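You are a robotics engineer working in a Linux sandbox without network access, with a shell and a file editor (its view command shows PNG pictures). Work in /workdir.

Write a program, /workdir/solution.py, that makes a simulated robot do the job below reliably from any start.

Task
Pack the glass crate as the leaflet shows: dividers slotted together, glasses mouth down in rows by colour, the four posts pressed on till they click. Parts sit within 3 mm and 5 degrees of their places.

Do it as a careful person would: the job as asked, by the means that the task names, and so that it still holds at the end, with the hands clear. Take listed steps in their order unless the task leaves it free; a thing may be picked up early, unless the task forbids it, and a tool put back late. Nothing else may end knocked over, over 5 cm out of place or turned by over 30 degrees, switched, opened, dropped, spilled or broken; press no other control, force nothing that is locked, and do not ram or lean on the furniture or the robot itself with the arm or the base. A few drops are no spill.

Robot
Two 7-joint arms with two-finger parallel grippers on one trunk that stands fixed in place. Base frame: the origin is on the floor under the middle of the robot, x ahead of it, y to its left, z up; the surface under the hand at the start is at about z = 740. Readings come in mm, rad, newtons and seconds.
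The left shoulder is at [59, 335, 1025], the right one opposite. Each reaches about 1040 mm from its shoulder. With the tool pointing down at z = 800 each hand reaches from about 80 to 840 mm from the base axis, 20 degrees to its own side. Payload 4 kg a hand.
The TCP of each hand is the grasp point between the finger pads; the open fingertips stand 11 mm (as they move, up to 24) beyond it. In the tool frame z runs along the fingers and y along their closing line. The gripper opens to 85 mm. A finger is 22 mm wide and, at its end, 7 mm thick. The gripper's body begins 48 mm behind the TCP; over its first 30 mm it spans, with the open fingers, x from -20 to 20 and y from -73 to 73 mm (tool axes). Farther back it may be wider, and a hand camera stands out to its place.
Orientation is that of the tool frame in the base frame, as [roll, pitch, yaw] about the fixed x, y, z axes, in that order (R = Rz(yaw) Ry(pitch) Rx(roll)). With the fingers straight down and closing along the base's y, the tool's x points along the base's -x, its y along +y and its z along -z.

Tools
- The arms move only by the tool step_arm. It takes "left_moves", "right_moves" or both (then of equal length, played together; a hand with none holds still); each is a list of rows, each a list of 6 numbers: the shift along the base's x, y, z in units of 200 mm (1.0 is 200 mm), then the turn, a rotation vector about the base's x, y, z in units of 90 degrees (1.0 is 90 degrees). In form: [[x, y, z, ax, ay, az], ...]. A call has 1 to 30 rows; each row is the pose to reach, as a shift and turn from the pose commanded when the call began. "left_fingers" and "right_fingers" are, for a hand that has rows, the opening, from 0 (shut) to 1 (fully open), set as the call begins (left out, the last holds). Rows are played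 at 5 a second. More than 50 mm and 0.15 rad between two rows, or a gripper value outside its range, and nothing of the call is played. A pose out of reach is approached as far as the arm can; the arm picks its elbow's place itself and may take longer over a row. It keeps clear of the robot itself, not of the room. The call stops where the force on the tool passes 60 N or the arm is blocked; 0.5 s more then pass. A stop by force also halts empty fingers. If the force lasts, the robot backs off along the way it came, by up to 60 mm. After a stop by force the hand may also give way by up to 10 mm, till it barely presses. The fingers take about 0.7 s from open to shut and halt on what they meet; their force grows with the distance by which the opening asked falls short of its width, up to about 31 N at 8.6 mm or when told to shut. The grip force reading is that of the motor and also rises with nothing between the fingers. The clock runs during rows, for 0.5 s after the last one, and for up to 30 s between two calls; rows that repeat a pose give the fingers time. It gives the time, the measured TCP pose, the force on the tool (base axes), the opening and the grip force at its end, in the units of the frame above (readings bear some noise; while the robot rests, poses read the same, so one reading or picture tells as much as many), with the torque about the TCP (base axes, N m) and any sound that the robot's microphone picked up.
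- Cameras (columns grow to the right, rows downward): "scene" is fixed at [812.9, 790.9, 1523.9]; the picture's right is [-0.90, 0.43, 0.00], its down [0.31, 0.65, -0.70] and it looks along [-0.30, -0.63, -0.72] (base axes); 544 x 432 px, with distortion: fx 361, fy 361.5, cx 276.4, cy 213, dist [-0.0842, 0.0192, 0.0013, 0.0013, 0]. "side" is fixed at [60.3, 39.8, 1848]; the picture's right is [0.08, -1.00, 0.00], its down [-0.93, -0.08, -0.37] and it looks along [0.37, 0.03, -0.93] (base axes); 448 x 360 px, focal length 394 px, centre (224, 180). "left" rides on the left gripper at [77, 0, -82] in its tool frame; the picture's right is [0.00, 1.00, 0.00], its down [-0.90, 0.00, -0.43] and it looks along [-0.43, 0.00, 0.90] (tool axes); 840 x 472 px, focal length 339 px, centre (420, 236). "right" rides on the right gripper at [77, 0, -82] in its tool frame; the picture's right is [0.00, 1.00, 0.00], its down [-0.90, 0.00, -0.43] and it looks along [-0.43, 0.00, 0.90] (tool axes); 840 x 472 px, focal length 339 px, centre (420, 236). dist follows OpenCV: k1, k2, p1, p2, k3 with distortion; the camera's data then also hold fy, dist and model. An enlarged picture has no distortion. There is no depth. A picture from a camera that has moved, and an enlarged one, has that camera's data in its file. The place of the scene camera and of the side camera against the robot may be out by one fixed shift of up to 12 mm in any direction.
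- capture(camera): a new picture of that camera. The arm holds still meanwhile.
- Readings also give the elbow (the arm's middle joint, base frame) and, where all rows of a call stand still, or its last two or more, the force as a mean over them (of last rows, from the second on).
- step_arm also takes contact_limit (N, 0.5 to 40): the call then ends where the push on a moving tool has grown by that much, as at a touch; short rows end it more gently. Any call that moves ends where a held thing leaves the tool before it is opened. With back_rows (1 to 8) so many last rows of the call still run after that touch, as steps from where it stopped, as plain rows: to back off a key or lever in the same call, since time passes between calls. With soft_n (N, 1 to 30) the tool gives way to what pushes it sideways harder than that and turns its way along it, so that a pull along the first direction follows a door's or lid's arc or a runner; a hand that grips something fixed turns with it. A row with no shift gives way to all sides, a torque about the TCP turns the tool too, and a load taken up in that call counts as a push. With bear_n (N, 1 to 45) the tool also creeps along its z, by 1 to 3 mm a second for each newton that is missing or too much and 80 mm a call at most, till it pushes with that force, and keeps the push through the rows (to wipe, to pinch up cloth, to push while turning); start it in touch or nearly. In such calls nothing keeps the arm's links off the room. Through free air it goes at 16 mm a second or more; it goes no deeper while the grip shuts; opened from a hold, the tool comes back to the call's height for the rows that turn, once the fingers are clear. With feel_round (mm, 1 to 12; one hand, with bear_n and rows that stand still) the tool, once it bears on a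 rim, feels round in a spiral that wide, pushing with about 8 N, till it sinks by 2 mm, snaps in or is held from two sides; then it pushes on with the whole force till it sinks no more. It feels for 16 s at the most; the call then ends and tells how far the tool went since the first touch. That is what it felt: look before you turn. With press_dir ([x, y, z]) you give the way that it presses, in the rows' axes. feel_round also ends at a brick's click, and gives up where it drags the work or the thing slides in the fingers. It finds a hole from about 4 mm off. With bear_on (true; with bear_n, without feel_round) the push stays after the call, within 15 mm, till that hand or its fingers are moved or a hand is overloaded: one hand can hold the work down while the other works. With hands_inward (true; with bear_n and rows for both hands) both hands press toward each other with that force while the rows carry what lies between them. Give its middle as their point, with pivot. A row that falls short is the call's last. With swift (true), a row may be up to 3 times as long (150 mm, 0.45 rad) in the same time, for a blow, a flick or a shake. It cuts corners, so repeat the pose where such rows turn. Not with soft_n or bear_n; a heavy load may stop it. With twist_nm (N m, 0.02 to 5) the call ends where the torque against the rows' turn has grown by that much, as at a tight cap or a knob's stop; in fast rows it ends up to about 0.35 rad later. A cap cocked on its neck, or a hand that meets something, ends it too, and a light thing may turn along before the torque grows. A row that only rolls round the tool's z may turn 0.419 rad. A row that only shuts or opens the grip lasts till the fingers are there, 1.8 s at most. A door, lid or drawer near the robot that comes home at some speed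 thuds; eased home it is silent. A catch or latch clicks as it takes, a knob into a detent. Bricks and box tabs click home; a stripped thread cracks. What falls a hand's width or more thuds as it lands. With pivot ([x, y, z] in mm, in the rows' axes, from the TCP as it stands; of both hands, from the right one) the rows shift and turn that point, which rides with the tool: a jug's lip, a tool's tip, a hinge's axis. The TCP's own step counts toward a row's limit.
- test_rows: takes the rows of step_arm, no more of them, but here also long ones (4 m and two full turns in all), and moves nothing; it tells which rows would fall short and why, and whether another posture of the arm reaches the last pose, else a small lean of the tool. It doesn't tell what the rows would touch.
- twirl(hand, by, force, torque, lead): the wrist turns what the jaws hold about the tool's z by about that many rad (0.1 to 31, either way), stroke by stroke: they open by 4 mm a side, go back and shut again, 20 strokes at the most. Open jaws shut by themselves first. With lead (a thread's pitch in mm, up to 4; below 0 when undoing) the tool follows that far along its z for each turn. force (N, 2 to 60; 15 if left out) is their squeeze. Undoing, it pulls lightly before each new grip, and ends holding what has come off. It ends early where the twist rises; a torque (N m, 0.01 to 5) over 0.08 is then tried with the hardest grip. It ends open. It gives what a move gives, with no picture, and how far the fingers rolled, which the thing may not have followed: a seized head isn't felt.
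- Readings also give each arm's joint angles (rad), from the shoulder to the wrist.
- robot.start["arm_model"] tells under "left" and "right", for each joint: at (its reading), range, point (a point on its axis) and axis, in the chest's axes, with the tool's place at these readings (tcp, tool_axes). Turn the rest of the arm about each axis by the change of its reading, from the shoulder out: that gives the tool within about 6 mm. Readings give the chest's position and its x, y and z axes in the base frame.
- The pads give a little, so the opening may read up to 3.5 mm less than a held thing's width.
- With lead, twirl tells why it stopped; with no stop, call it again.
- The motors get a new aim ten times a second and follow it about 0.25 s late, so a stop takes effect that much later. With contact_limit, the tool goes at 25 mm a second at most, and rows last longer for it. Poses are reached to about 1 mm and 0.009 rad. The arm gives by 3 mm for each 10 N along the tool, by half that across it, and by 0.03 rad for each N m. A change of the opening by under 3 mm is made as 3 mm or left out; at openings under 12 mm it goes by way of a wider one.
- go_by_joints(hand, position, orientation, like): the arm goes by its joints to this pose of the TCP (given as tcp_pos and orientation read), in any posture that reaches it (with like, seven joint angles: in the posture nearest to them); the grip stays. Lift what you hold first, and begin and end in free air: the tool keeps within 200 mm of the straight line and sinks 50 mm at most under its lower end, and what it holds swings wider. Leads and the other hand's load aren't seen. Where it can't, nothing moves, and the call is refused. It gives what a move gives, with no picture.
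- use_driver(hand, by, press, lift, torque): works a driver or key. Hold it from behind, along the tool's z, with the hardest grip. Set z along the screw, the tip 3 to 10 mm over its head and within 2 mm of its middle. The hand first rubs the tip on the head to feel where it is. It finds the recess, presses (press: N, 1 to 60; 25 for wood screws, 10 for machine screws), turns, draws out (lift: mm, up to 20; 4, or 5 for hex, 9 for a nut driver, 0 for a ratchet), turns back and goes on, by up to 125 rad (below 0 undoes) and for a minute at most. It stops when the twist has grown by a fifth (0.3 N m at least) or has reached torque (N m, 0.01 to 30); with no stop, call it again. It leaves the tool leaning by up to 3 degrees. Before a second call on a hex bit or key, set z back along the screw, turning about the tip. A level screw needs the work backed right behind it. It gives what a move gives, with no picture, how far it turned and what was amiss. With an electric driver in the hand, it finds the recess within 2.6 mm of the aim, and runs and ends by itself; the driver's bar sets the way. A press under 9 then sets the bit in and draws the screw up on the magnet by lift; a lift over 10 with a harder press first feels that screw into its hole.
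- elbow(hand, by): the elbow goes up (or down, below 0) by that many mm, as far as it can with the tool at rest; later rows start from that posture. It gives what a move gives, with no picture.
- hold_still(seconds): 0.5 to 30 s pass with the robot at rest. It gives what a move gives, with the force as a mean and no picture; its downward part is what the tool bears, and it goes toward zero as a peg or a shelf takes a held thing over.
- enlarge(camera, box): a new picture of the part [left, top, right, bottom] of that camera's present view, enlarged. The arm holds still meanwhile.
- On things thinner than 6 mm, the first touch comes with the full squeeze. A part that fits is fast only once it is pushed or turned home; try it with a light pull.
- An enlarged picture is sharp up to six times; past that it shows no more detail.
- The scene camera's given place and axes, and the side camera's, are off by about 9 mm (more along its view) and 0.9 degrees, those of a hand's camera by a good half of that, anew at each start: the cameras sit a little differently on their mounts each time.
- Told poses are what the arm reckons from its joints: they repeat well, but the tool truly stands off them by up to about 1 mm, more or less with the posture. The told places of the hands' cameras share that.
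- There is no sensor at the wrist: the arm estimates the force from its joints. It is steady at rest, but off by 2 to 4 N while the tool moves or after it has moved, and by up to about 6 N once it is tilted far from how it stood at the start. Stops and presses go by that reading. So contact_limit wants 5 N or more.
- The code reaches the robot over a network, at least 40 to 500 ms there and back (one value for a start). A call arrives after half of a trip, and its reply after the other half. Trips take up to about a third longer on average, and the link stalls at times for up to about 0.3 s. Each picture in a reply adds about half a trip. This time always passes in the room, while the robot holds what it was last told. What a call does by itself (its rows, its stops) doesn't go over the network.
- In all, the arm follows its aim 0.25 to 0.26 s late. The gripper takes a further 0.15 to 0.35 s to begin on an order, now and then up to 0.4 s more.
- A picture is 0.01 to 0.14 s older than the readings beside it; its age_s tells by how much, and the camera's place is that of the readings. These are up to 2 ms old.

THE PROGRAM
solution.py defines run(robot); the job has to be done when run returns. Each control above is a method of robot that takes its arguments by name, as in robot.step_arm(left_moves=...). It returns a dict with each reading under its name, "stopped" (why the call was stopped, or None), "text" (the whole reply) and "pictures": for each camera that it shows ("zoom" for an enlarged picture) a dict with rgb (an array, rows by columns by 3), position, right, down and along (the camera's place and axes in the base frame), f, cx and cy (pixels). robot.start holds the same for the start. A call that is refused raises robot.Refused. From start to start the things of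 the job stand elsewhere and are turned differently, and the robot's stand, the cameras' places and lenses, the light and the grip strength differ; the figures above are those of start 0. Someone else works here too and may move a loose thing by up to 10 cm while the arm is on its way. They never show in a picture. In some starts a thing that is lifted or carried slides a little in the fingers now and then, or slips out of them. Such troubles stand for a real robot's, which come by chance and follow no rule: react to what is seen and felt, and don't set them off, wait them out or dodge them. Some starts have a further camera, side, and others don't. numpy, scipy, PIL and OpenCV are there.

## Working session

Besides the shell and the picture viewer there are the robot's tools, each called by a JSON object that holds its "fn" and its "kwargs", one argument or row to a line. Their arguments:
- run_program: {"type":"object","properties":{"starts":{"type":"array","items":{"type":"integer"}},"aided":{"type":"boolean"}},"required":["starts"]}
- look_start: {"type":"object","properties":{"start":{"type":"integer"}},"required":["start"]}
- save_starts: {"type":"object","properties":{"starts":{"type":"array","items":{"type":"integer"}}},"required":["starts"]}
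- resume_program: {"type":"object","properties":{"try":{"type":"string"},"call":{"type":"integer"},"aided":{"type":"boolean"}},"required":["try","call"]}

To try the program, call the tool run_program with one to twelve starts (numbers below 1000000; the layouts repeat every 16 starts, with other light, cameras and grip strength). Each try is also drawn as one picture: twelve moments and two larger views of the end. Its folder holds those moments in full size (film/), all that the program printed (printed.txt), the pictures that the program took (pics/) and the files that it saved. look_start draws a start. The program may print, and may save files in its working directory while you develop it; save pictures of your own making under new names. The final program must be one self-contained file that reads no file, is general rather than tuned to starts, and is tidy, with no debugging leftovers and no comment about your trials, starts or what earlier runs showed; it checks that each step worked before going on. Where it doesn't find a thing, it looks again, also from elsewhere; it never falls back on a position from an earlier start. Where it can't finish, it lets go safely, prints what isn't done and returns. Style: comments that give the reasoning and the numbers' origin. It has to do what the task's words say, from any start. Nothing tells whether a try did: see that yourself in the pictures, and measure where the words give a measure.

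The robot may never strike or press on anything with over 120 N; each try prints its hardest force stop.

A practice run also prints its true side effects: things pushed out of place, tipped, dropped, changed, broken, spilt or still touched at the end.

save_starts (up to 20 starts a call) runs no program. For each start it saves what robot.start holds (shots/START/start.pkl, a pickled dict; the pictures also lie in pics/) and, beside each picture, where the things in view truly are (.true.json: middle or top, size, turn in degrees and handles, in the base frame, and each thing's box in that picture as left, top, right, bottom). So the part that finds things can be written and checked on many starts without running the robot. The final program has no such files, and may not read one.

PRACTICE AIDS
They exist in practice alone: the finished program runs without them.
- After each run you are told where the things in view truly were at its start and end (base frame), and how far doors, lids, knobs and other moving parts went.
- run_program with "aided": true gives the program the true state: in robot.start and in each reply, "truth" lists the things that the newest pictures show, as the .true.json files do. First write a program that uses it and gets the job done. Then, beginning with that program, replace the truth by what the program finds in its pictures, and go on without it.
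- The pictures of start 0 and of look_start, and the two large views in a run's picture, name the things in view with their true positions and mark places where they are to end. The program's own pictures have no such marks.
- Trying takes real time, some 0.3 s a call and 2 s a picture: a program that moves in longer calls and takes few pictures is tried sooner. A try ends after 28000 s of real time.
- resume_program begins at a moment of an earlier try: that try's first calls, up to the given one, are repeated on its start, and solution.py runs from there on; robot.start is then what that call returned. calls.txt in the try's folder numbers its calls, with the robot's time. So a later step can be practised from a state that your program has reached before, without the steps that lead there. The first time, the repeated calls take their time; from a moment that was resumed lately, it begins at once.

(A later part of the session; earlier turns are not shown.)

```bash
cd /workdir && ls dev && wc -l dev/p*_*.py && cat dev/p1_*.py dev/p2_*.py
```

```text
base0.py
base1.py
build.sh
dbg.py
exp1.py
exp2.py
exp3.py
exp4.py
exp5.py
exp6.py
fing.py
geo1.py
geo2.py
handshape.py
lg.sh
lib.py
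mock.py
mont.py
p1_base.py
p2_edges.py
p3_crate.py
p4_parts.py
p5_strays.py
p6_hand.py
p7_grasps.py
p7_job.py
room.py
slips.py
t_bundle.py
t_col.py
t_cr.py
t_err.py
t_find.py
t_fing.py
t_g.py
t_g2.py
t_lab.py
t_meas.py
t_meas2.py
t_mount.py
t_p2.py
t_p3.py
t_plan.py
t_stray.py
t_tray.py
vis0.py
   85 dev/p1_base.py
  196 dev/p2_edges.py
  168 dev/p3_crate.py
  371 dev/p4_parts.py
  158 dev/p5_strays.py
  278 dev/p6_hand.py
  160 dev/p7_grasps.py
  525 dev/p7_job.py
 1941 total
"""Packs the glass crate: dividers, glasses by colour, stacking posts.

Lengths are in mm, angles in degrees, forces in N, and places in the base frame
unless a comment says otherwise.
"""
import contextlib
import itertools

import cv2
import numpy as np
from scipy.ndimage import uniform_filter
from scipy.spatial.transform import Rotation

# ---------------------------------------------------------------------------
# The robot (from its data sheet, and from pictures of one hand by the other)
# ---------------------------------------------------------------------------
TABLE = 740.0
FULLY_OPEN = 85.0
SHOULDER = {"left": np.array([59.0, 335.0, 1025.0]), "right": np.array([59.0, -335.0, 1025.0])}
WRIST_BACK = 310.0          # wrist joint to TCP, by the arm's model
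CAMERA_PLACE = np.array([77.0, 0.0, -81.0])                       # tool frame
CAMERA_AXES = np.array([[0.0, 1.0, 0.0], [-0.9024, 0.0, -0.431], [-0.431, 0.0, 0.9024]])
UP = np.array([0.0, 0.0, 1.0])


class Setback(Exception):
    """A step didn't work; it may be tried again."""


def turn_z(angle):
    c, s = np.cos(np.radians(angle)), np.sin(np.radians(angle))
    return np.array([[c, -s, 0.0], [s, c, 0.0], [0.0, 0.0, 1.0]])


def turn_y(angle):
    c, s = np.cos(np.radians(angle)), np.sin(np.radians(angle))
    return np.array([[c, 0.0, s], [0.0, 1.0, 0.0], [-s, 0.0, c]])


def turned_by(vector):
    return Rotation.from_rotvec(vector, degrees=True).as_matrix()


def heading(angle):
    """The level unit vector at this angle from the base's x."""
    return turn_z(angle)[:, 0]


def bearing(vector):
    return np.degrees(np.arctan2(vector[1], vector[0]))


def wrapped(angle, period=360.0):
    return (angle + period / 2) % period - period / 2


def unit(vectors):
    return vectors / np.maximum(np.linalg.norm(vectors, axis=-1, keepdims=True), 1e-9)


def angle_between(a, b):
    return float(np.degrees(np.arccos(np.clip(unit(a) @ unit(b), -1, 1))))


def cheapest(options):
    """The choice with the lowest cost, of pairs (cost, choice)."""
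    return min(options, key=lambda option: option[0])[1]


def apart(a, b):
    """The level distance between two places."""
    return float(np.hypot(a[0] - b[0], a[1] - b[1]))


def tool_axes(yaw, tilt=0.0):
    """The tool pointing down, its camera looking toward `yaw`. A tilt above 0 swings the
    fingers toward that side about their closing line, which puts the camera low."""
    return turn_z(yaw) @ turn_y(-tilt) @ np.diag([-1.0, 1.0, -1.0])


def fingertip(opening):
    """How far the tips stand beyond the TCP: 11 mm open and 24 mm shut, on a 57 mm link."""
    return 24.2 - 57.0 + np.sqrt(57.0 ** 2 - (opening / 2 - 5.5) ** 2)


# ---------------------------------------------------------------------------
# Pictures, and fitting the edges of a known shape to them
#
# A shape's edges are an array of N x 3 x 3: for each sample its place, its
# direction (zero if it is hidden), and the way to its brighter side (zero if
# either may be brighter).
# ---------------------------------------------------------------------------
def line(start, end, count, brighter=(0.0, 0.0, 0.0)):
    start, end = np.array(start, float), np.array(end, float)
    edges = np.empty((count, 3, 3))
    edges[:, 0] = np.linspace(start, end, count)
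    edges[:, 1] = unit(end - start)
    edges[:, 2] = brighter
    return edges


def arc(centre, radius, angles, inside=0.0):
    """Samples of a level circle; `inside` is 1 where the inside is the brighter side."""
    a = np.radians(angles)
    out = np.stack([np.cos(a), np.sin(a), 0 * a], axis=1)
    along = np.stack([-np.sin(a), np.cos(a), 0 * a], axis=1)
    return np.stack([np.asarray(centre, float) + radius * out, along, -inside * out], axis=1)


def placed(edges, axes, origin):
    edges = edges @ axes.T
    edges[:, 0] += origin
    return edges


def box_corners(xs, ys, zs):
    return np.array(list(itertools.product(xs, ys, zs)), float)


def pick(image, uv):
    """Values at picture places; a pixel's middle lies at its index plus a half."""
    uv = np.asarray(uv, np.float32).reshape(uv.shape[0], -1, 2) - np.float32(0.5)
    return cv2.remap(image, uv, None, cv2.INTER_LINEAR, borderMode=cv2.BORDER_REPLICATE)


def edge_strength(step, signed):
    """The rise of the first channel where the brighter side is known, else any change."""
    return np.where(signed, np.maximum(step[..., 0], 0.0), np.linalg.norm(step, axis=-1))


class View:
    """A picture of a hand's camera, tied to the pose that the tool had."""

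    def __init__(self, picture, tcp, axes, opening, mount):
        self.rgb = np.ascontiguousarray(picture["rgb"])
        self.focus = picture["f"]
        self.middle = np.array([picture["cx"], picture["cy"]], float)
        self.tcp, self.axes, self.opening = tcp, axes, opening
        self.channels = {}
        self.remount(mount)
        self.unveil()

    def remount(self, mount):
        """`mount` is the camera's shift (tool axes) and turn (its own axes) from nominal."""
        self.eye = self.tcp + self.axes @ (CAMERA_PLACE + mount[:3])
        self.to_camera = turned_by(mount[3:6]) @ CAMERA_AXES @ self.axes.T

    def project(self, points):
        q = (points - self.eye) @ self.to_camera.T
        return self.middle + self.focus * q[..., :2] / np.maximum(q[..., 2:], 1.0)

    def from_tool(self, points):
        return points @ self.axes.T + self.tcp

    def unveil(self):
        """Counts the whole picture as seen, but for its border."""
        self.clear = np.zeros(self.rgb.shape[:2], np.uint8)
        self.clear[4:-4, 4:-4] = 1

    def veil(self, points, margin=3):
        """Counts what lies behind the hull of these points as unseen."""
        hull = cv2.convexHull(np.clip(self.project(points), -3000, 3000).astype(np.int32))
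        cv2.fillConvexPoly(self.clear, hull, 0)
        cv2.polylines(self.clear, [hull], True, 0, 2 * margin)

    def veil_fingers(self):
        """Each finger as four boxes: pad, its back, the knuckle and the links to the palm."""
        self.unveil()
        half, tip = self.opening / 2, fingertip(self.opening)
        for side in (-1, 1):
            for x, y, z in (((-11, 11), (0, 8), (-38, 0)), ((-9, 9), (7, 14), (-45, -4)),
                            ((-16, 16), (0, 22), (-60, -34)), ((-20, 20), (12, 48), (-75, -42))):
                corners = box_corners(x, side * (half + np.array(y)), tip + np.array(z))
                self.veil(self.from_tool(corners))
        self.veil(self.from_tool(box_corners((-20, 20), (-60, 60), (-62, -48))))
        return self

    def sees(self, uv):
        rows, columns = self.clear.shape
        u = np.clip(uv[..., 0], 0, columns - 1).astype(int)
        v = np.clip(uv[..., 1], 0, rows - 1).astype(int)
        return self.clear[v, u] > 0

    def channel(self, name):
        """The picture as CIE Lab ("lab"), or as the logarithms of red over green and of green
        over blue ("hue"), which shade doesn't change; 50 of those make a factor of e."""
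        if name not in self.channels:
            rgb = cv2.GaussianBlur(self.rgb.astype(np.float32), (0, 0), 0.7)
            if name == "lab":
                image = cv2.cvtColor(rgb / 255, cv2.COLOR_RGB2Lab) * np.float32([1, 1.5, 1.5])
            else:
                image = np.ascontiguousarray(-50 * np.diff(np.log(rgb + 8), axis=-1))
            self.channels[name] = image
        return self.channels[name]

    def normals(self, edges):
        """The samples' picture places, their normals toward the brighter side, and whether
        that side is known."""
        uv = self.project(edges[:, 0])
        along = unit(self.project(edges[:, 0] + 0.2 * edges[:, 1]) - uv)
        normal = along[:, ::-1] * [1.0, -1.0]
        toward = self.project(edges[:, 0] + 0.2 * edges[:, 2]) - uv
        normal[(normal * toward).sum(axis=1) < 0] *= -1
        return uv, normal, edges[:, 2].any(axis=1)

    def find_edges(self, edges, channel, reach):
        """For each sample the best edge within `reach` px across it, nearer ones preferred."""
        uv, normal, signed = self.normals(edges)
        offsets = np.arange(-reach - 1, reach + 1.01, 0.5)
        across = uv[:, None] + normal[:, None] * offsets[:, None]
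        along = normal[:, None, ::-1] * [1.0, -1.0]
        profile = sum(pick(self.channel(channel), across + k * along) for k in (-1.5, 0, 1.5)) / 3
        strength = edge_strength(profile[:, 2:] - profile[:, :-2], signed[:, None])
        before, here, after = strength[:, :-2], strength[:, 1:-1], strength[:, 2:]
        offsets = offsets[2:-2]
        merit = here * (here > before) * (here >= after) * np.exp(-(offsets / reach) ** 2)
        n, best = np.arange(len(uv)), merit.argmax(axis=1)
        a, b, c = before[n, best], here[n, best], after[n, best]
        offset = offsets[best] + 0.5 * np.clip(0.5 * (a - c) / np.minimum(a - 2 * b + c, -1e-6), -1, 1)
        seen = self.sees(uv) & edges[:, 1].any(axis=1)
        return uv + normal * offset[:, None], normal, seen & (merit[n, best] > 0.9), seen

    def score_shifts(self, edges, channel, shifts, blur=1.0):
        """How well the picture bears out these edges (0 to 1) when moved by each shift."""
        key = (channel, blur)
        if key not in self.channels:
            image = cv2.GaussianBlur(self.channel(channel), (0, 0), blur)
            self.channels[key] = [cv2.Sobel(image, -1, *d, scale=blur / 8) for d in ((1, 0), (0, 1))]
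        dx, dy = self.channels[key]
        edges = edges[edges[:, 1].any(axis=1)]
        _, normal, signed = self.normals(edges)
        normal = normal.astype(np.float32)
        scores = []
        for part in np.array_split(shifts, len(shifts) // 4000 + 1):
            uv = self.project(edges[None, :, 0] + part[:, None])
            rise = edge_strength(pick(dx, uv) * normal[:, :1] + pick(dy, uv) * normal[:, 1:], signed)
            # Strong edges saturate, so that many weak ones beat a few strong; what is
            # out of sight counts like a faint edge.
            scores.append(np.where(self.sees(uv), rise / (rise + 1.5), 0.2).mean(axis=1))
        return np.concatenate(scores)


def grid(*spans):
    """All combinations of (half range, step) for each axis."""
    steps = [np.arange(-(half // step), half // step + 1) * step for half, step in spans]
    return np.stack(np.meshgrid(*steps, indexing="ij"), axis=-1).reshape(-1, len(spans)).astype(float)


def fit_edges(views, model, guess, spread, channel="lab", reaches=(4, 3, 2, 2)):
    """Adjusts the numbers of model(numbers, view) until its edges lie on the pictures' edges.

    `spread` is how far each number may be off the guess. Returns the numbers and the
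    share of the visible samples that lie within a pixel of an edge."""
    x, guess = np.array(guess, float), np.array(guess, float)
    prior = 1.0 / np.square(spread)
    share = 0.0
    for reach in reaches:
        misses, slopes, visible = [], [], 0
        for view in views:
            found, normal, good, seen = view.find_edges(model(x, view), channel, reach)

            def miss(numbers):
                points = model(numbers, view)[:, 0]
                return ((view.project(points) - found) * normal).sum(axis=1)[good]

            nudged = np.array([miss(x + 0.01 * e) for e in np.eye(len(x))]).T
            misses.append(miss(x))
            slopes.append((nudged - misses[-1][:, None]) / 0.01)
            visible += seen.sum()
        misses, slopes = np.concatenate(misses), np.concatenate(slopes)
        step = np.zeros(len(x))
        for scale in np.geomspace(reach, reach / 4, 6):       # Cauchy weights, drawn ever tighter
            weight = 1.0 / (1.0 + ((misses + slopes @ step) / scale) ** 2)
            weighted = slopes.T * weight
            step = np.linalg.solve(weighted @ slopes + np.diag(prior),
                                   prior * (guess - x) - weighted @ misses)
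        x += step
        share = (np.abs(misses + slopes @ step) < 1.0).sum() / max(visible, 0.25 * len(found))
    return x, share
```

```bash
cd /workdir && cat dev/p3_*.py dev/p4_*.py
```

```text
# ---------------------------------------------------------------------------
# The crate, and setting the hand cameras right by it and by the fingers
#
# A crate's pose is (x, y, yaw, z of its foot). In its own frame the label is on
# the wall at -y. Its measures were taken from close pictures.
# ---------------------------------------------------------------------------
WALL_INNER, WALL_OUTER, WALL_TOP = 95.1, 103.6, 46.3
BOSS_AT, BOSS_RADIUS, BOSS_TOP, PEG_TOP = 105.8, 12.0, 46.4, 57.0
FLOOR, GUIDE_AT, CELL_PITCH = 6.7, 32.0, 64.0


def crate_shape():
    """The rim, the guide ribs beside each divider, and the corner bosses with their pegs."""
    corner = np.array([BOSS_AT, BOSS_AT, 0.0])
    side = [line((-88, y, WALL_TOP), (88, y, WALL_TOP), 30) for y in (WALL_INNER, WALL_OUTER)]
    side += [arc(corner + BOSS_TOP * UP, BOSS_RADIUS, np.linspace(-60, 150, 18)),
             arc(corner + PEG_TOP * UP, 3.3, np.arange(0, 360, 60))]
    for x in (-GUIDE_AT - 5.4, -GUIDE_AT + 5.4, GUIDE_AT - 5.4, GUIDE_AT + 5.4):
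        side.append(line((x, WALL_INNER - 3.5, WALL_TOP), (x, WALL_INNER - 1.0, WALL_TOP), 3))
    return np.concatenate([placed(np.concatenate(side), turn_z(a), 0.0) for a in (0, 90, 180, 270)])


CRATE_EDGES = crate_shape()


def in_crate(crate, point):
    """A point of the crate's frame, in the base frame."""
    return np.asarray(point, float) @ turn_z(crate[2]).T + [crate[0], crate[1], crate[3]]


def crate_edges(crate, view=None):
    return placed(CRATE_EDGES, turn_z(crate[2]), [crate[0], crate[1], crate[3]])


def plan_points(centre, yaw, half, step, z):
    """A square of level points about `centre`, indexed along the turned x, then y."""
    a, b = np.meshgrid(*(np.arange(-half, half + s / 2, s) for s in np.broadcast_to(step, 2)), indexing="ij")
    return np.stack([a, b, 0 * a], axis=-1) @ turn_z(yaw).T + [centre[0], centre[1], z]


def search_crate(view, centre, span, foot):
    """The likeliest crate within `span` of `centre`, at any yaw, by its square rim: a band
    that is brighter than the inside next to it and has some edge outside."""
    step = 1.5
    inner, outer = int(round(WALL_INNER / step)), int(round(WALL_OUTER / step))
    best = (-1.0, None)
    for yaw in np.arange(-45.0, 45.0, 1.5):
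        points = plan_points(centre, yaw, span + 110, step, foot + WALL_TOP)
        uv = view.project(points)
        plan, seen = pick(view.channel("lab"), uv), view.sees(uv)
        total = 0.0
        for axis in (0, 1):
            rise = np.gradient(plan, axis=axis)
            length = (113, 1) if axis == 0 else (1, 113)      # 170 mm of a wall

            def along_wall(strength):
                return cv2.blur(np.where(seen, strength / (strength + 1.5), 0.15), length)

            any_edge = along_wall(np.linalg.norm(rise, axis=-1))
            for way in (1, -1):
                brighter = along_wall(np.maximum(way * rise[..., 0], 0.0))
                total = total + np.sqrt(np.maximum(np.roll(brighter, -way * inner, axis)
                                                   * np.roll(any_edge, -way * outer, axis), 0))
        total, points = total[outer:-outer, outer:-outer], points[outer:-outer, outer:-outer]
        at = np.unravel_index(total.argmax(), total.shape)
        if total[at] > best[0]:
            best = (total[at], np.array([points[at][0], points[at][1], yaw, foot]))
    return best[1]


def fit_crate(view, guess, span=6.0):
    """The crate's pose from one picture, within `span` of a guess. A groove halves the rim, so
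    a fit 4 mm off can look fair: the guess stands unless the search finds clearly better."""
    shifts = grid((span, 1.0), (span, 1.0), (0, 1))
    best = (-1.0, guess)
    for turn in (0.0, -0.8, 0.8, -1.6, 1.6):
        turned = guess + [0, 0, turn, 0]
        scores = view.score_shifts(crate_edges(turned), "lab", shifts)
        if scores.max() > best[0]:
            best = (scores.max(), turned + np.insert(shifts[scores.argmax()], 2, 0.0))
    near, far = (fit_edges([view], crate_edges, start, (2, 2, 1, 0.7), reaches=(3, 2.5, 2)) for start in (guess, best[1]))
    return far if far[1] > near[1] + 0.04 else near


def fit_peg(view, crate, corner):
    """Where the peg at this corner (crate frame) is, from its own edges and its boss's."""
    peg = np.concatenate([arc(BOSS_TOP * UP, BOSS_RADIUS, np.arange(0, 360, 8)),
                          arc(PEG_TOP * UP, 3.3, np.arange(0, 360, 20))])
    rim = CRATE_EDGES[np.linalg.norm(CRATE_EDGES[:, 0, :2] - corner[:2], axis=1) < 60]
    edges = placed(np.concatenate([placed(peg, np.eye(3), corner * [1, 1, 0]), rim]),
                   turn_z(crate[2]), in_crate(crate, (0, 0, 0)))
    shifts = grid((6, 0.5), (6, 0.5), (0, 1))
    start = shifts[view.score_shifts(edges, "lab", shifts).argmax(), :2]
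    shift, share = fit_edges([view], lambda x, _: placed(edges, np.eye(3), np.r_[x, 0]), start, (1, 1), reaches=(3, 2))
    return in_crate(crate, corner) + np.r_[shift, 0], share


def label_redness(view, crate):
    """How much redder the middle of the wall at -y is than its sides, or None if that wall
    isn't in view. The label is 90 by 24 mm, and half of it is white letters."""
    if unit(view.eye - in_crate(crate, (0, -100, 22))) @ heading(crate[2] - 90) < np.sin(np.radians(20)):
        return None
    redness = []
    for xs in (np.arange(-43, 44, 2), np.r_[-80:-54:2, 56:81:2]):
        uv = view.project(in_crate(crate, box_corners(xs, [-99.5], np.arange(12, 31, 2))))
        if view.sees(uv).mean() < 0.6:
            return None
        redness.append(pick(view.channel("hue"), uv)[view.sees(uv), 0, 0])
    return np.percentile(redness[0], 75) - np.median(redness[1])


def finger_shape():
    """The edges of the fully open pads, tool frame. Each has a light strip on the side that
    faces the camera, between black rubber and the black finger: it shows on any background."""
    x, face, inner, outer, back, tip = 10.55, 42.4, 44.3, 49.5, -25.8, 10.8
    finger = np.concatenate([
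        line((x, inner, back + 2), (x, inner, tip - 6), 14, (0, 1, 0)),
        line((x, outer, back + 2), (x, outer, tip - 14), 12, (0, -1, 0)),
        line((x, inner + 1, back), (x, outer - 1, back), 6, (0, 0, 1)),
        line((-x, face, back + 6), (-x, face, tip - 6), 10),
        line((-6, face, tip), (6, face, tip), 6),
        line((x - 1.4, inner + 0.5, tip - 0.6), (x - 1.4, outer - 1, tip - 0.6), 6)])
    return np.concatenate([finger, finger * [1, -1, 1]])


FINGER_EDGES = finger_shape()


def finger_edges(view):
    return placed(FINGER_EDGES, view.axes, view.tcp)


MOUNT_SPREAD = (8, 8, 12, 0.6, 0.6, 0.6)


def mount_by_fingers(views):
    """The camera's mount from where the open fingers show in its pictures. The mount is
    good to about 5 mm across the view and 12 mm along it, so the search spans 3 times that."""
    for view in views:
        view.remount(np.zeros(6))
        view.unveil()
    shift = np.zeros(3)
    for shifts, blur in ((grid((16, 1.0), (16, 1.0), (36, 3.0)), 2.0),
                         (grid((1.5, 0.3), (1.5, 0.3), (4, 1.0)), 1.0)):
        shifts = shift + shifts @ CAMERA_AXES
        scores = sum(view.score_shifts(finger_edges(view), "lab", -shifts @ view.axes.T, blur)
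                     for view in views)
        shift = shifts[scores.argmax()]

    def model(mount, view):
        view.remount(mount)
        return finger_edges(view)

    return fit_edges(views, model, np.r_[shift, 0, 0, 0], MOUNT_SPREAD)


def mount_by_crate(views, mount, crate):
    """The mount and the crate together. Pictures from different sides part the camera's errors
    from the crate's place, and the fingers give the camera's height."""
    def model(numbers, view):
        view.remount(numbers[:6])
        return crate_edges(numbers[6:])

    numbers, share = fit_edges(views, model, np.r_[mount, crate], (0.7, 0.7, 0.4, 0.3, 0.3, 0.3, 5, 5, 2, 0.7),
                               reaches=(6, 4, 3, 2, 2))
    return numbers[:6], numbers[6:], share


# ---------------------------------------------------------------------------
# The parts: their shapes, and finding them
#
# A part's own z is up when it is packed, and its origin the middle of its foot.
# The measures were taken from close pictures.
# ---------------------------------------------------------------------------
TRAY = TABLE + 8.0          # the floor of both trays
RED = 33.0                  # hue: posts measure 45 and more, the pink tray and orange glasses up to 27
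# The glasses' hues; grey is near (0, 0) and the table near (12, 14).
HUES = {"green": (-22.0, 24.0), "orange": (20.0, 31.0), "blue": (-12.0, -17.0)}
DIVIDER_LENGTH, DIVIDER_THICKNESS, DIVIDER_HEIGHT = 188.0, 4.0, 36.0
GLASS_MOUTH, GLASS_BASE, GLASS_RIM_AT, GLASS_HEIGHT = 27.0, 21.2, 64.5, 66.0    # radii, heights
POST_RADIUS, POST_BODY, PIN_RADIUS, POST_HEIGHT = 11.0, 33.0, 4.9, 41.0


def cone_outline(eye, low, high, count):
    """The outline of a cone about z between two (height, radius) rings, as seen from `eye`:
    its two sides, and each ring where a face that is seen meets one that isn't."""
    slope = (high[1] - low[1]) / (high[0] - low[0])
    facing = (low[1] + slope * (eye[2] - low[0])) / max(np.hypot(eye[0], eye[1]), 1e-6)
    half = np.degrees(np.arccos(np.clip(facing, -1, 1)))     # of the mantle that is seen
    parts = []
    for angle in bearing(eye) + np.array([-half, half]):
        out = heading(angle)
        side = line(low[1] * out + low[0] * UP, high[1] * out + high[0] * UP, count + 2, -out)[1:-1]
        side[:, 1] *= abs(facing) < 1
        parts.append(side)
    angles = np.linspace(0, 360, 2 * count, endpoint=False)
    on_seen_mantle = np.abs(wrapped(angles - bearing(eye))) < half
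    for (height, radius), end_seen, inward in ((low, eye[2] < low[0], 1), (high, eye[2] > high[0], -1)):
        ring = arc(height * UP, radius, angles, 1.0)
        ring[:, 2, 2] = inward
        ring[:, 1] *= (on_seen_mantle != end_seen)[:, None]
        parts.append(ring)
    return np.concatenate(parts)


def unsigned(edges):
    return edges * np.array([1.0, 1.0, 0.0])[:, None]


def glass_base_shape(eye):
    """The thick base shows as a strongly coloured disc, whatever lies behind it."""
    return arc(GLASS_RIM_AT * UP, GLASS_BASE, np.arange(0, 360, 7.5))


def glass_shape(eye):
    """The base, its inner face that shows through it, and the outline."""
    outline = cone_outline(eye, (0.0, GLASS_MOUTH), (GLASS_RIM_AT, GLASS_BASE), 16)[:-32]
    return np.concatenate([glass_base_shape(eye), arc(58.0 * UP, 18.25, np.arange(0, 360, 15)), unsigned(outline)])


def post_shape(eye):
    """The body and the pin on top of it, whose last mm is bevelled."""
    body = cone_outline(eye, (0.0, POST_RADIUS), (POST_BODY, POST_RADIUS), 12)
    pin = cone_outline(eye, (POST_BODY, PIN_RADIUS), (POST_HEIGHT - 1.0, PIN_RADIUS), 6)
    for edges, radius, low, high in ((pin, POST_RADIUS, 0.0, POST_BODY), (body, PIN_RADIUS, POST_BODY, POST_HEIGHT)):
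        # Where one lies before or behind the other there is red on both sides.
        ray = edges[:, None, 0] + unit(eye - edges[:, None, 0]) * np.arange(-44.0, 45.0)[:, None]
        inside = (np.hypot(ray[..., 0], ray[..., 1]) < radius) & (ray[..., 2] > low) & (ray[..., 2] < high)
        edges[inside.any(axis=1), 1] = 0
    return np.concatenate([body, pin])


def post_top_shape(eye):
    """From above, the top's whole rim shows too, and tells how far off the post is."""
    return np.concatenate([post_shape(eye), arc(POST_BODY * UP, POST_RADIUS, bearing(eye) + np.arange(-100, 101, 8)),
                           arc(POST_HEIGHT * UP, PIN_RADIUS - 1.0, np.arange(0, 360, 30))])


def divider_shape(eye):
    """The outline, and the edge between face and long side where that side is well in view."""
    x, y, z = DIVIDER_LENGTH / 2, DIVIDER_THICKNESS / 2, DIVIDER_HEIGHT
    near = np.copysign(y, eye[1])
    upper, lower = (z, 0.0) if eye[2] > z / 2 else (0.0, z)
    over = abs(eye[2] - z / 2) - z / 2              # above 0 a long side is seen
    face = np.concatenate([line((4 - x, near, lower), (x - 4, near, lower), 20)]
                          + [line((end, rim, 4), (end, rim, z - 4), 6)
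                             for end in (-x, x) for rim in [-near if eye[0] / end > 1 else near]])
    face[:, 1] *= abs(eye[1]) > 0.08 * np.linalg.norm(eye)
    side = np.concatenate([line((2 - x, near, upper), (x - 2, near, upper), 40)]
                          + [line((end, -1, upper), (end, 1, upper), 6) for end in (-x, x)])
    side[:, 1] *= over > 0.7 * abs(eye[1])
    rim = -near if over > 0 else near
    return np.concatenate([line((2 - x, rim, upper), (x - 2, rim, upper), 40), side, face])


def slot_shape(eye):
    """The sides of the two slots, which reach halfway down from a white divider's top."""
    near = np.copysign(DIVIDER_THICKNESS / 2, eye[1])
    return np.concatenate([line((x + side, near, 20), (x + side, near, 32), 5)
                           for x in (-GUIDE_AT, GUIDE_AT) for side in (-2.3, 2.3)])


class Part:
    """A divider, glass or post: what it is, and its origin and axes in some frame."""

    def __init__(self, kind, colour, origin, axes):
        self.kind, self.colour = kind, colour
        self.origin, self.axes = np.array(origin, float), axes
        self.share = 0.0

    def at(self, point):
        return self.origin + np.asarray(point, float) @ self.axes.T

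    def moved(self, origin, axes=None):
        return Part(self.kind, self.colour, origin, self.axes if axes is None else axes)

    @property
    def name(self):
        return f"{self.colour} {self.kind}"

    @property
    def middle(self):
        return self.at(UP * {"divider": DIVIDER_HEIGHT, "glass": GLASS_HEIGHT, "post": POST_BODY}[self.kind] / 2)

    @property
    def lean(self):
        return angle_between(self.axes[:, 2], UP)

    def edges(self, view, shape=None):
        shape = shape or {"divider": divider_shape, "glass": glass_shape, "post": post_shape}[self.kind]
        return placed(shape((view.eye - self.origin) @ self.axes), self.axes, self.origin)

    def skin(self):
        """Points of its surface, some 6 mm apart, to keep a hand clear of."""
        if self.kind == "divider":
            return self.at(box_corners(np.linspace(-94, 94, 32), (-2, 2), np.linspace(0, DIVIDER_HEIGHT, 5)))
        if self.kind == "glass":
            rings = [(h, np.interp(h, (0, GLASS_RIM_AT), (GLASS_MOUTH, GLASS_BASE))) for h in (0, 22, 44, 55, 66)] + [(66, 11)]
        else:
            rings = [(h, POST_RADIUS) for h in (0, 8, 16, 24, 32)] + [(0, 5), (41, PIN_RADIUS)]
        return self.at(np.concatenate([arc(h * UP, r, np.arange(0, 360, 20))[:, 0] for h, r in rings]))

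    def within(self, origin, axes):
        """The same part, told in the frame that has this origin and these axes."""
        return self.moved((self.origin - origin) @ axes, axes.T @ self.axes)

    def out_of(self, origin, axes):
        return self.moved(origin + axes @ self.origin, axes @ self.axes)

    def sought(self, view, shifts, turns, frame=np.eye(3), shape=None, channel="lab"):
        """The best of these shifts and turns, for a start too far off for `fitted`."""
        best = (-1.0, self)
        for turn in turns:
            turned = self.nudged(np.r_[0, 0, 0, turn], frame)
            edges = turned.edges(view, shape)
            scores = view.score_shifts(unsigned(edges) if channel == "lab" else edges, channel, shifts @ frame.T)
            if scores.max() > best[0]:
                best = (scores.max(), turned.moved(turned.origin + frame @ shifts[scores.argmax()]))
        return best[1]

    def nudged(self, numbers, frame):
        """Shifted, and turned about its middle, by six numbers in the axes of `frame`."""
        turn = turned_by(frame @ numbers[3:])
        return self.moved(self.middle + frame @ numbers[:3] + turn @ (self.origin - self.middle), turn @ self.axes)

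    def fitted(self, views, spread, frame=np.eye(3), shape=None, reaches=(4, 3, 2, 2)):
        """The part moved onto the pictures' edges; its `share` tells how well it lies on them."""
        numbers, share = fit_edges(views, lambda x, view: unsigned(self.nudged(x, frame).edges(view, shape)),
                                   np.zeros(6), spread, reaches=reaches)
        part = self.nudged(numbers, frame)
        part.share = share
        return part


def lying_axes(angle):
    """Of a post on its side, with its pin toward this angle."""
    return turn_z(angle) @ turn_y(90.0)


def peaks(score, floor, spacing):
    """The indices of the local highs of a map that are above `floor`, best first."""
    highs = cv2.dilate(score, cv2.getStructuringElement(cv2.MORPH_ELLIPSE, (2 * spacing + 1,) * 2))
    found = np.argwhere((score >= highs) & (score > floor))
    return [tuple(i) for i in found[np.argsort(-score[tuple(found.T)])]]


def median_at(views, points, channel):
    """The median colour at these points over the pictures that show them."""
    seen = np.concatenate([pick(view.channel(channel), uv)[:, 0][view.sees(uv)]
                           for view in views for uv in [view.project(points)]])
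    return np.median(seen, axis=0) if len(seen) else np.zeros(seen.shape[1])


def glass_colour(views, glass):
    """By the picture with the strongest hue, as glare whitens the base."""
    points = glass.at(arc(GLASS_HEIGHT * UP, 13.0, np.arange(0, 360, 30))[:, 0])
    hue = max((median_at([view], points, "hue") for view in views), key=np.linalg.norm)
    name = min(HUES, key=lambda n: np.linalg.norm(hue - HUES[n]))
    return name if np.linalg.norm(hue - HUES[name]) < 0.7 * np.linalg.norm(HUES[name]) else None


def on_best_floor(views, glass):
    """The glass fitted on the table and on a tray, whichever is better. A lower one looks
    the same farther along the line of sight."""
    top = glass.at([GLASS_RIM_AT * UP])
    ray = sum((view.sees(view.project(top)) + 0.01) * unit(top[0] - view.eye) for view in views)
    return max((glass.moved(glass.origin + ray * (foot - glass.origin[2]) / ray[2])
                .fitted(views, (3, 3, 0.1, 0.01, 0.01, 0.01), reaches=(5, 3, 2, 2)) for foot in (TABLE, TRAY)),
               key=lambda fit: fit.share)


def find_glasses(views, centre, span, feet=(TABLE, TRAY)):
    """Upturned glasses by the ring of their base, which is a circle in a level plan."""
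    step, angles = 1.5, np.radians(np.arange(0, 360, 15))
    ring = np.stack([np.cos(angles), np.sin(angles)], axis=1)
    candidates = []
    for foot in feet:
        points = plan_points(centre, 0.0, span + 25, step, foot + GLASS_RIM_AT)
        total, count = 0.0, 0.0
        for view in views:
            uv = view.project(points)
            plan, seen = cv2.GaussianBlur(pick(view.channel("lab"), uv), (0, 0), 0.7), view.sees(uv)
            dx, dy = np.gradient(plan, axis=(0, 1))
            for c, s in ring[:len(ring) // 2].astype(np.float32):
                # An edge along the ring counts for it, one across it against.
                rise = np.linalg.norm(c * dx + s * dy, axis=-1) - np.linalg.norm(c * dy - s * dx, axis=-1)
                rise = np.where(seen, rise / (np.abs(rise) + 1.5), 0)
                for way in (1, -1):
                    shift = tuple(np.round(-way * GLASS_BASE / step * np.array([c, s])).astype(int))
                    total = total + np.roll(rise, shift, (0, 1))
                    count = count + np.roll(seen, shift, (0, 1))
        inner = (slice(16, -16),) * 2
        score = (total / np.maximum(count + 0.15 * len(ring), len(ring)))[inner].astype(np.float32)
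        candidates += [(score[i], points[inner][i] - GLASS_RIM_AT * UP) for i in peaks(score, 0.45, 8)[:30]]
    glasses = []
    for score, origin in sorted(candidates, key=lambda c: -c[0]):
        if all(apart(origin, other.origin) > 44 for other in glasses):
            glass = Part("glass", None, origin, np.eye(3))
            glass = glass.fitted(views, (3, 3, 2, 0.01, 0.01, 0.01), shape=glass_base_shape, reaches=(3, 2))
            glass.colour = glass_colour(views, glass)
            if glass.colour and glass.share > 0.6:
                glass = on_best_floor(views, glass)
                glass.score = score  #D
                # A mouth, seen from one side only, can pass for a base; it has no outline.
                if glass.share > 0.36:
                    glasses.append(glass)
    return glasses


class Tray:
    """The pink tray that the dividers stand on, as the rectangle round what is pink."""

    def __init__(self, views, centre, span):
        points = plan_points(centre, 0.0, span, 2.0, TRAY + 2)
        pink = share_of_views(views, points, lambda hue: (hue[..., 0] > hue[..., 1] + 7) & (hue[..., 0] < RED))
        pink = (pink > 0.5).astype(np.uint8)
        for step, size in ((cv2.MORPH_OPEN, 3), (cv2.MORPH_CLOSE, 9), (cv2.MORPH_OPEN, 15)):
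            pink = cv2.morphologyEx(pink, step, np.ones((size, size)))
        patches, labels, sizes, _ = cv2.connectedComponentsWithStats(pink)
        if patches < 2:
            raise Setback("the dividers' tray wasn't found")
        patch = points[labels == 1 + sizes[1:, cv2.CC_STAT_AREA].argmax()]
        middle, size, yaw = cv2.minAreaRect(patch[:, :2].astype(np.float32))
        self.origin, self.axes = np.r_[middle, TRAY], turn_z(wrapped(yaw, 90))
        self.half = np.array(size if abs(wrapped(yaw, 180)) < 45 else size[::-1]) / 2

    def floor_at(self, place):
        inside = np.abs((place - self.origin) @ self.axes)[:2] < self.half
        return TRAY if inside.all() else TABLE

    def skin(self):
        """Its rim, 6 mm over its floor, and the leaflet's stand, which leans away behind it."""
        x, y = self.half - 1.5
        rim = [box_corners((-x, x), np.arange(-y, y, 5), [6]), box_corners(np.arange(-x, x, 5), (-y, y), [6])]
        leaflet = [box_corners([x + 0.3 * z], np.arange(-y - 100, y + 100, 20), [z]) for z in range(20, 260, 20)]
        return self.origin + np.concatenate(rim + leaflet) @ self.axes.T


def share_of_views(views, points, test, least=1):
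    """For each point, the share of the pictures that show it, counted as no fewer than `least`,
    whose hue there passes the test."""
    passed, count = 0.0, 0.0
    for view in views:
        uv = view.project(points)
        passed, count = passed + view.sees(uv) * test(pick(view.channel("hue"), uv)), count + view.sees(uv)
    return (passed / np.maximum(count, least)).astype(np.float32)


def divider_colour(views, divider):
    """White is over 1.2 times as light as the picture's median, and black under 0.9 times even
    in glare; the middle one of the pictures counts."""
    face = divider.at(box_corners(np.arange(-60, 61, 8), [0], (12, 20, 28)))
    lightness = [median_at([view], face, "lab")[0] / np.median(view.channel("lab")[view.clear > 0, 0])
                 for view in views if view.sees(view.project(face)).mean() > 0.3]
    divider.light = lightness  #D
    return "black" if np.median(lightness or [0]) < 1.0 else "white"


def find_dividers(views, centre, span, yaws, floor_at):
    """Upright dividers. From any side a divider is a band that is less red than the tray or
    table before its foot and beyond its top; a shadow is as red as they are."""
    step, candidates = 1.5, []
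    for yaw, foot in itertools.product(yaws, (TABLE, TRAY)):
        across = heading(yaw + 90)
        points = plan_points(centre, yaw, span + 95, (4 * step, step), foot)
        total, count = 0.0, 0.0
        for view in views:
            toward = np.sign((view.eye - points) @ across)[..., None] * across
            uvs = [view.project(points + offset) for offset in
                   (14 * UP, 33 * UP, DIVIDER_HEIGHT * UP - 5.5 * toward, 5.5 * toward)]
            low, high, beyond, before = (pick(view.channel("lab"), uv)[..., 1] for uv in uvs)
            seen = view.sees(uvs[2]) & view.sees(uvs[3])
            contrast = np.minimum(before - low, beyond - high) / np.maximum(np.maximum(before, beyond), 10)
            total, count = total + seen * np.clip(contrast, -0.1, 0.5), count + seen
        score = cv2.blur((total / np.maximum(count, 1.5)).astype(np.float32), (1, int(DIVIDER_LENGTH / step / 4)),
                         borderType=cv2.BORDER_CONSTANT)
        candidates += [(score[i], points[i], yaw) for i in peaks(score, 0.25, 6)[:8] if floor_at(points[i]) == foot]
    dividers = []
    for score, origin, yaw in sorted(candidates, key=lambda c: -c[0]):
        if all(abs((origin - other.origin) @ other.axes[:, 1]) > 20 or apart(origin, other.origin) > 190 for other in dividers):
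            divider = Part("divider", None, origin, turn_z(yaw))
            divider = divider.fitted(views, (4, 1.5, 0.5, 0.01, 0.01, 1.5), divider.axes)
            divider.colour = divider_colour(views, divider)
            divider.score = score  #D
            dividers.append(divider)
    return [divider for divider in dividers if divider.share > 0.45]


def post_gap(a, b):
    """The distance between the axes of two posts' bodies; at 22 mm they touch side to side."""
    along = np.linspace(POST_RADIUS - 2, POST_BODY - POST_RADIUS + 2, 5)[:, None] * UP
    return np.linalg.norm(a.at(along)[:, None] - b.at(along), axis=-1).min()


def post_scores(views, post, shifts=np.zeros((1, 3))):
    """Edges of hue tell a post from shadows and rims; edges of any kind hold where glare pales it."""
    return np.mean([view.score_shifts(edges, channel, shifts) for view in views for outline in [post.edges(view)]
                    for edges, channel in ((outline, "hue"), (unsigned(outline), "lab"))], axis=0)


def settled_post(views, post):
    """The post fitted on its floor, with the pin at the end where it fits better."""
    if post.lean < 45:
        return post.fitted(views, (2, 2, 0.5, 0.01, 0.01, 0.01), reaches=(3, 2))
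    ends = []
    for way in (post, post.nudged(np.array([0, 0, 0, 0, 0, 180.0]), np.eye(3))):
        shifts = grid((1, 1), (1, 1), (8, 1)) @ way.axes.T * [1, 1, 0]
        way = way.moved(way.origin + shifts[post_scores(views, way, shifts).argmax()])
        ends.append(way.fitted(views, (2, 2, 0.5, 0.5, 0.5, 8), reaches=(3, 2, 2)))
    return max(ends, key=lambda end: end.share + post_scores(views, end)[0])


def find_posts(views, centre, span, floor_at):
    """Posts, lying or standing. Only places near something red can hold one."""
    points = plan_points(centre, 0.0, span, 2.0, TRAY + POST_RADIUS - 2)
    red = cv2.blur(share_of_views(views, points, lambda hue: hue[..., 0] > RED), (7, 7)) > 0.28
    patches, labels = cv2.connectedComponents(cv2.dilate(red.astype(np.uint8), np.ones((5, 5))))
    candidates = []
    for patch in range(1, patches):
        places = points[labels == patch]
        places[:, 2] = [floor_at(place) for place in places]
        middle = places.mean(axis=0)
        poses = [Part("post", "red", middle, np.eye(3))]
        poses += [Part("post", "red", middle + POST_RADIUS * UP - POST_BODY / 2 * heading(a), lying_axes(a))
                  for a in np.arange(0, 360, 12)]
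        for pose in poses:
            scores = post_scores(views, pose, places - middle)
            for i in np.argsort(-scores)[:len(places) // 40]:
                candidates.append((scores[i], pose.moved(pose.origin + places[i] - middle)))
    tried = []
    for score, post in sorted(candidates, key=lambda c: -c[0]):
        if score > 0.35 and all(post_gap(post, other) > 18 for other in tried):
            post = settled_post(views, post)
            post.score = post_scores(views, post)[0]  #D
            tried.append(post)
    # Posts score 0.6 and more, red print on the leaflet up to 0.45.
    return [post for post in tried if post_scores(views, post)[0] > 0.52]
```

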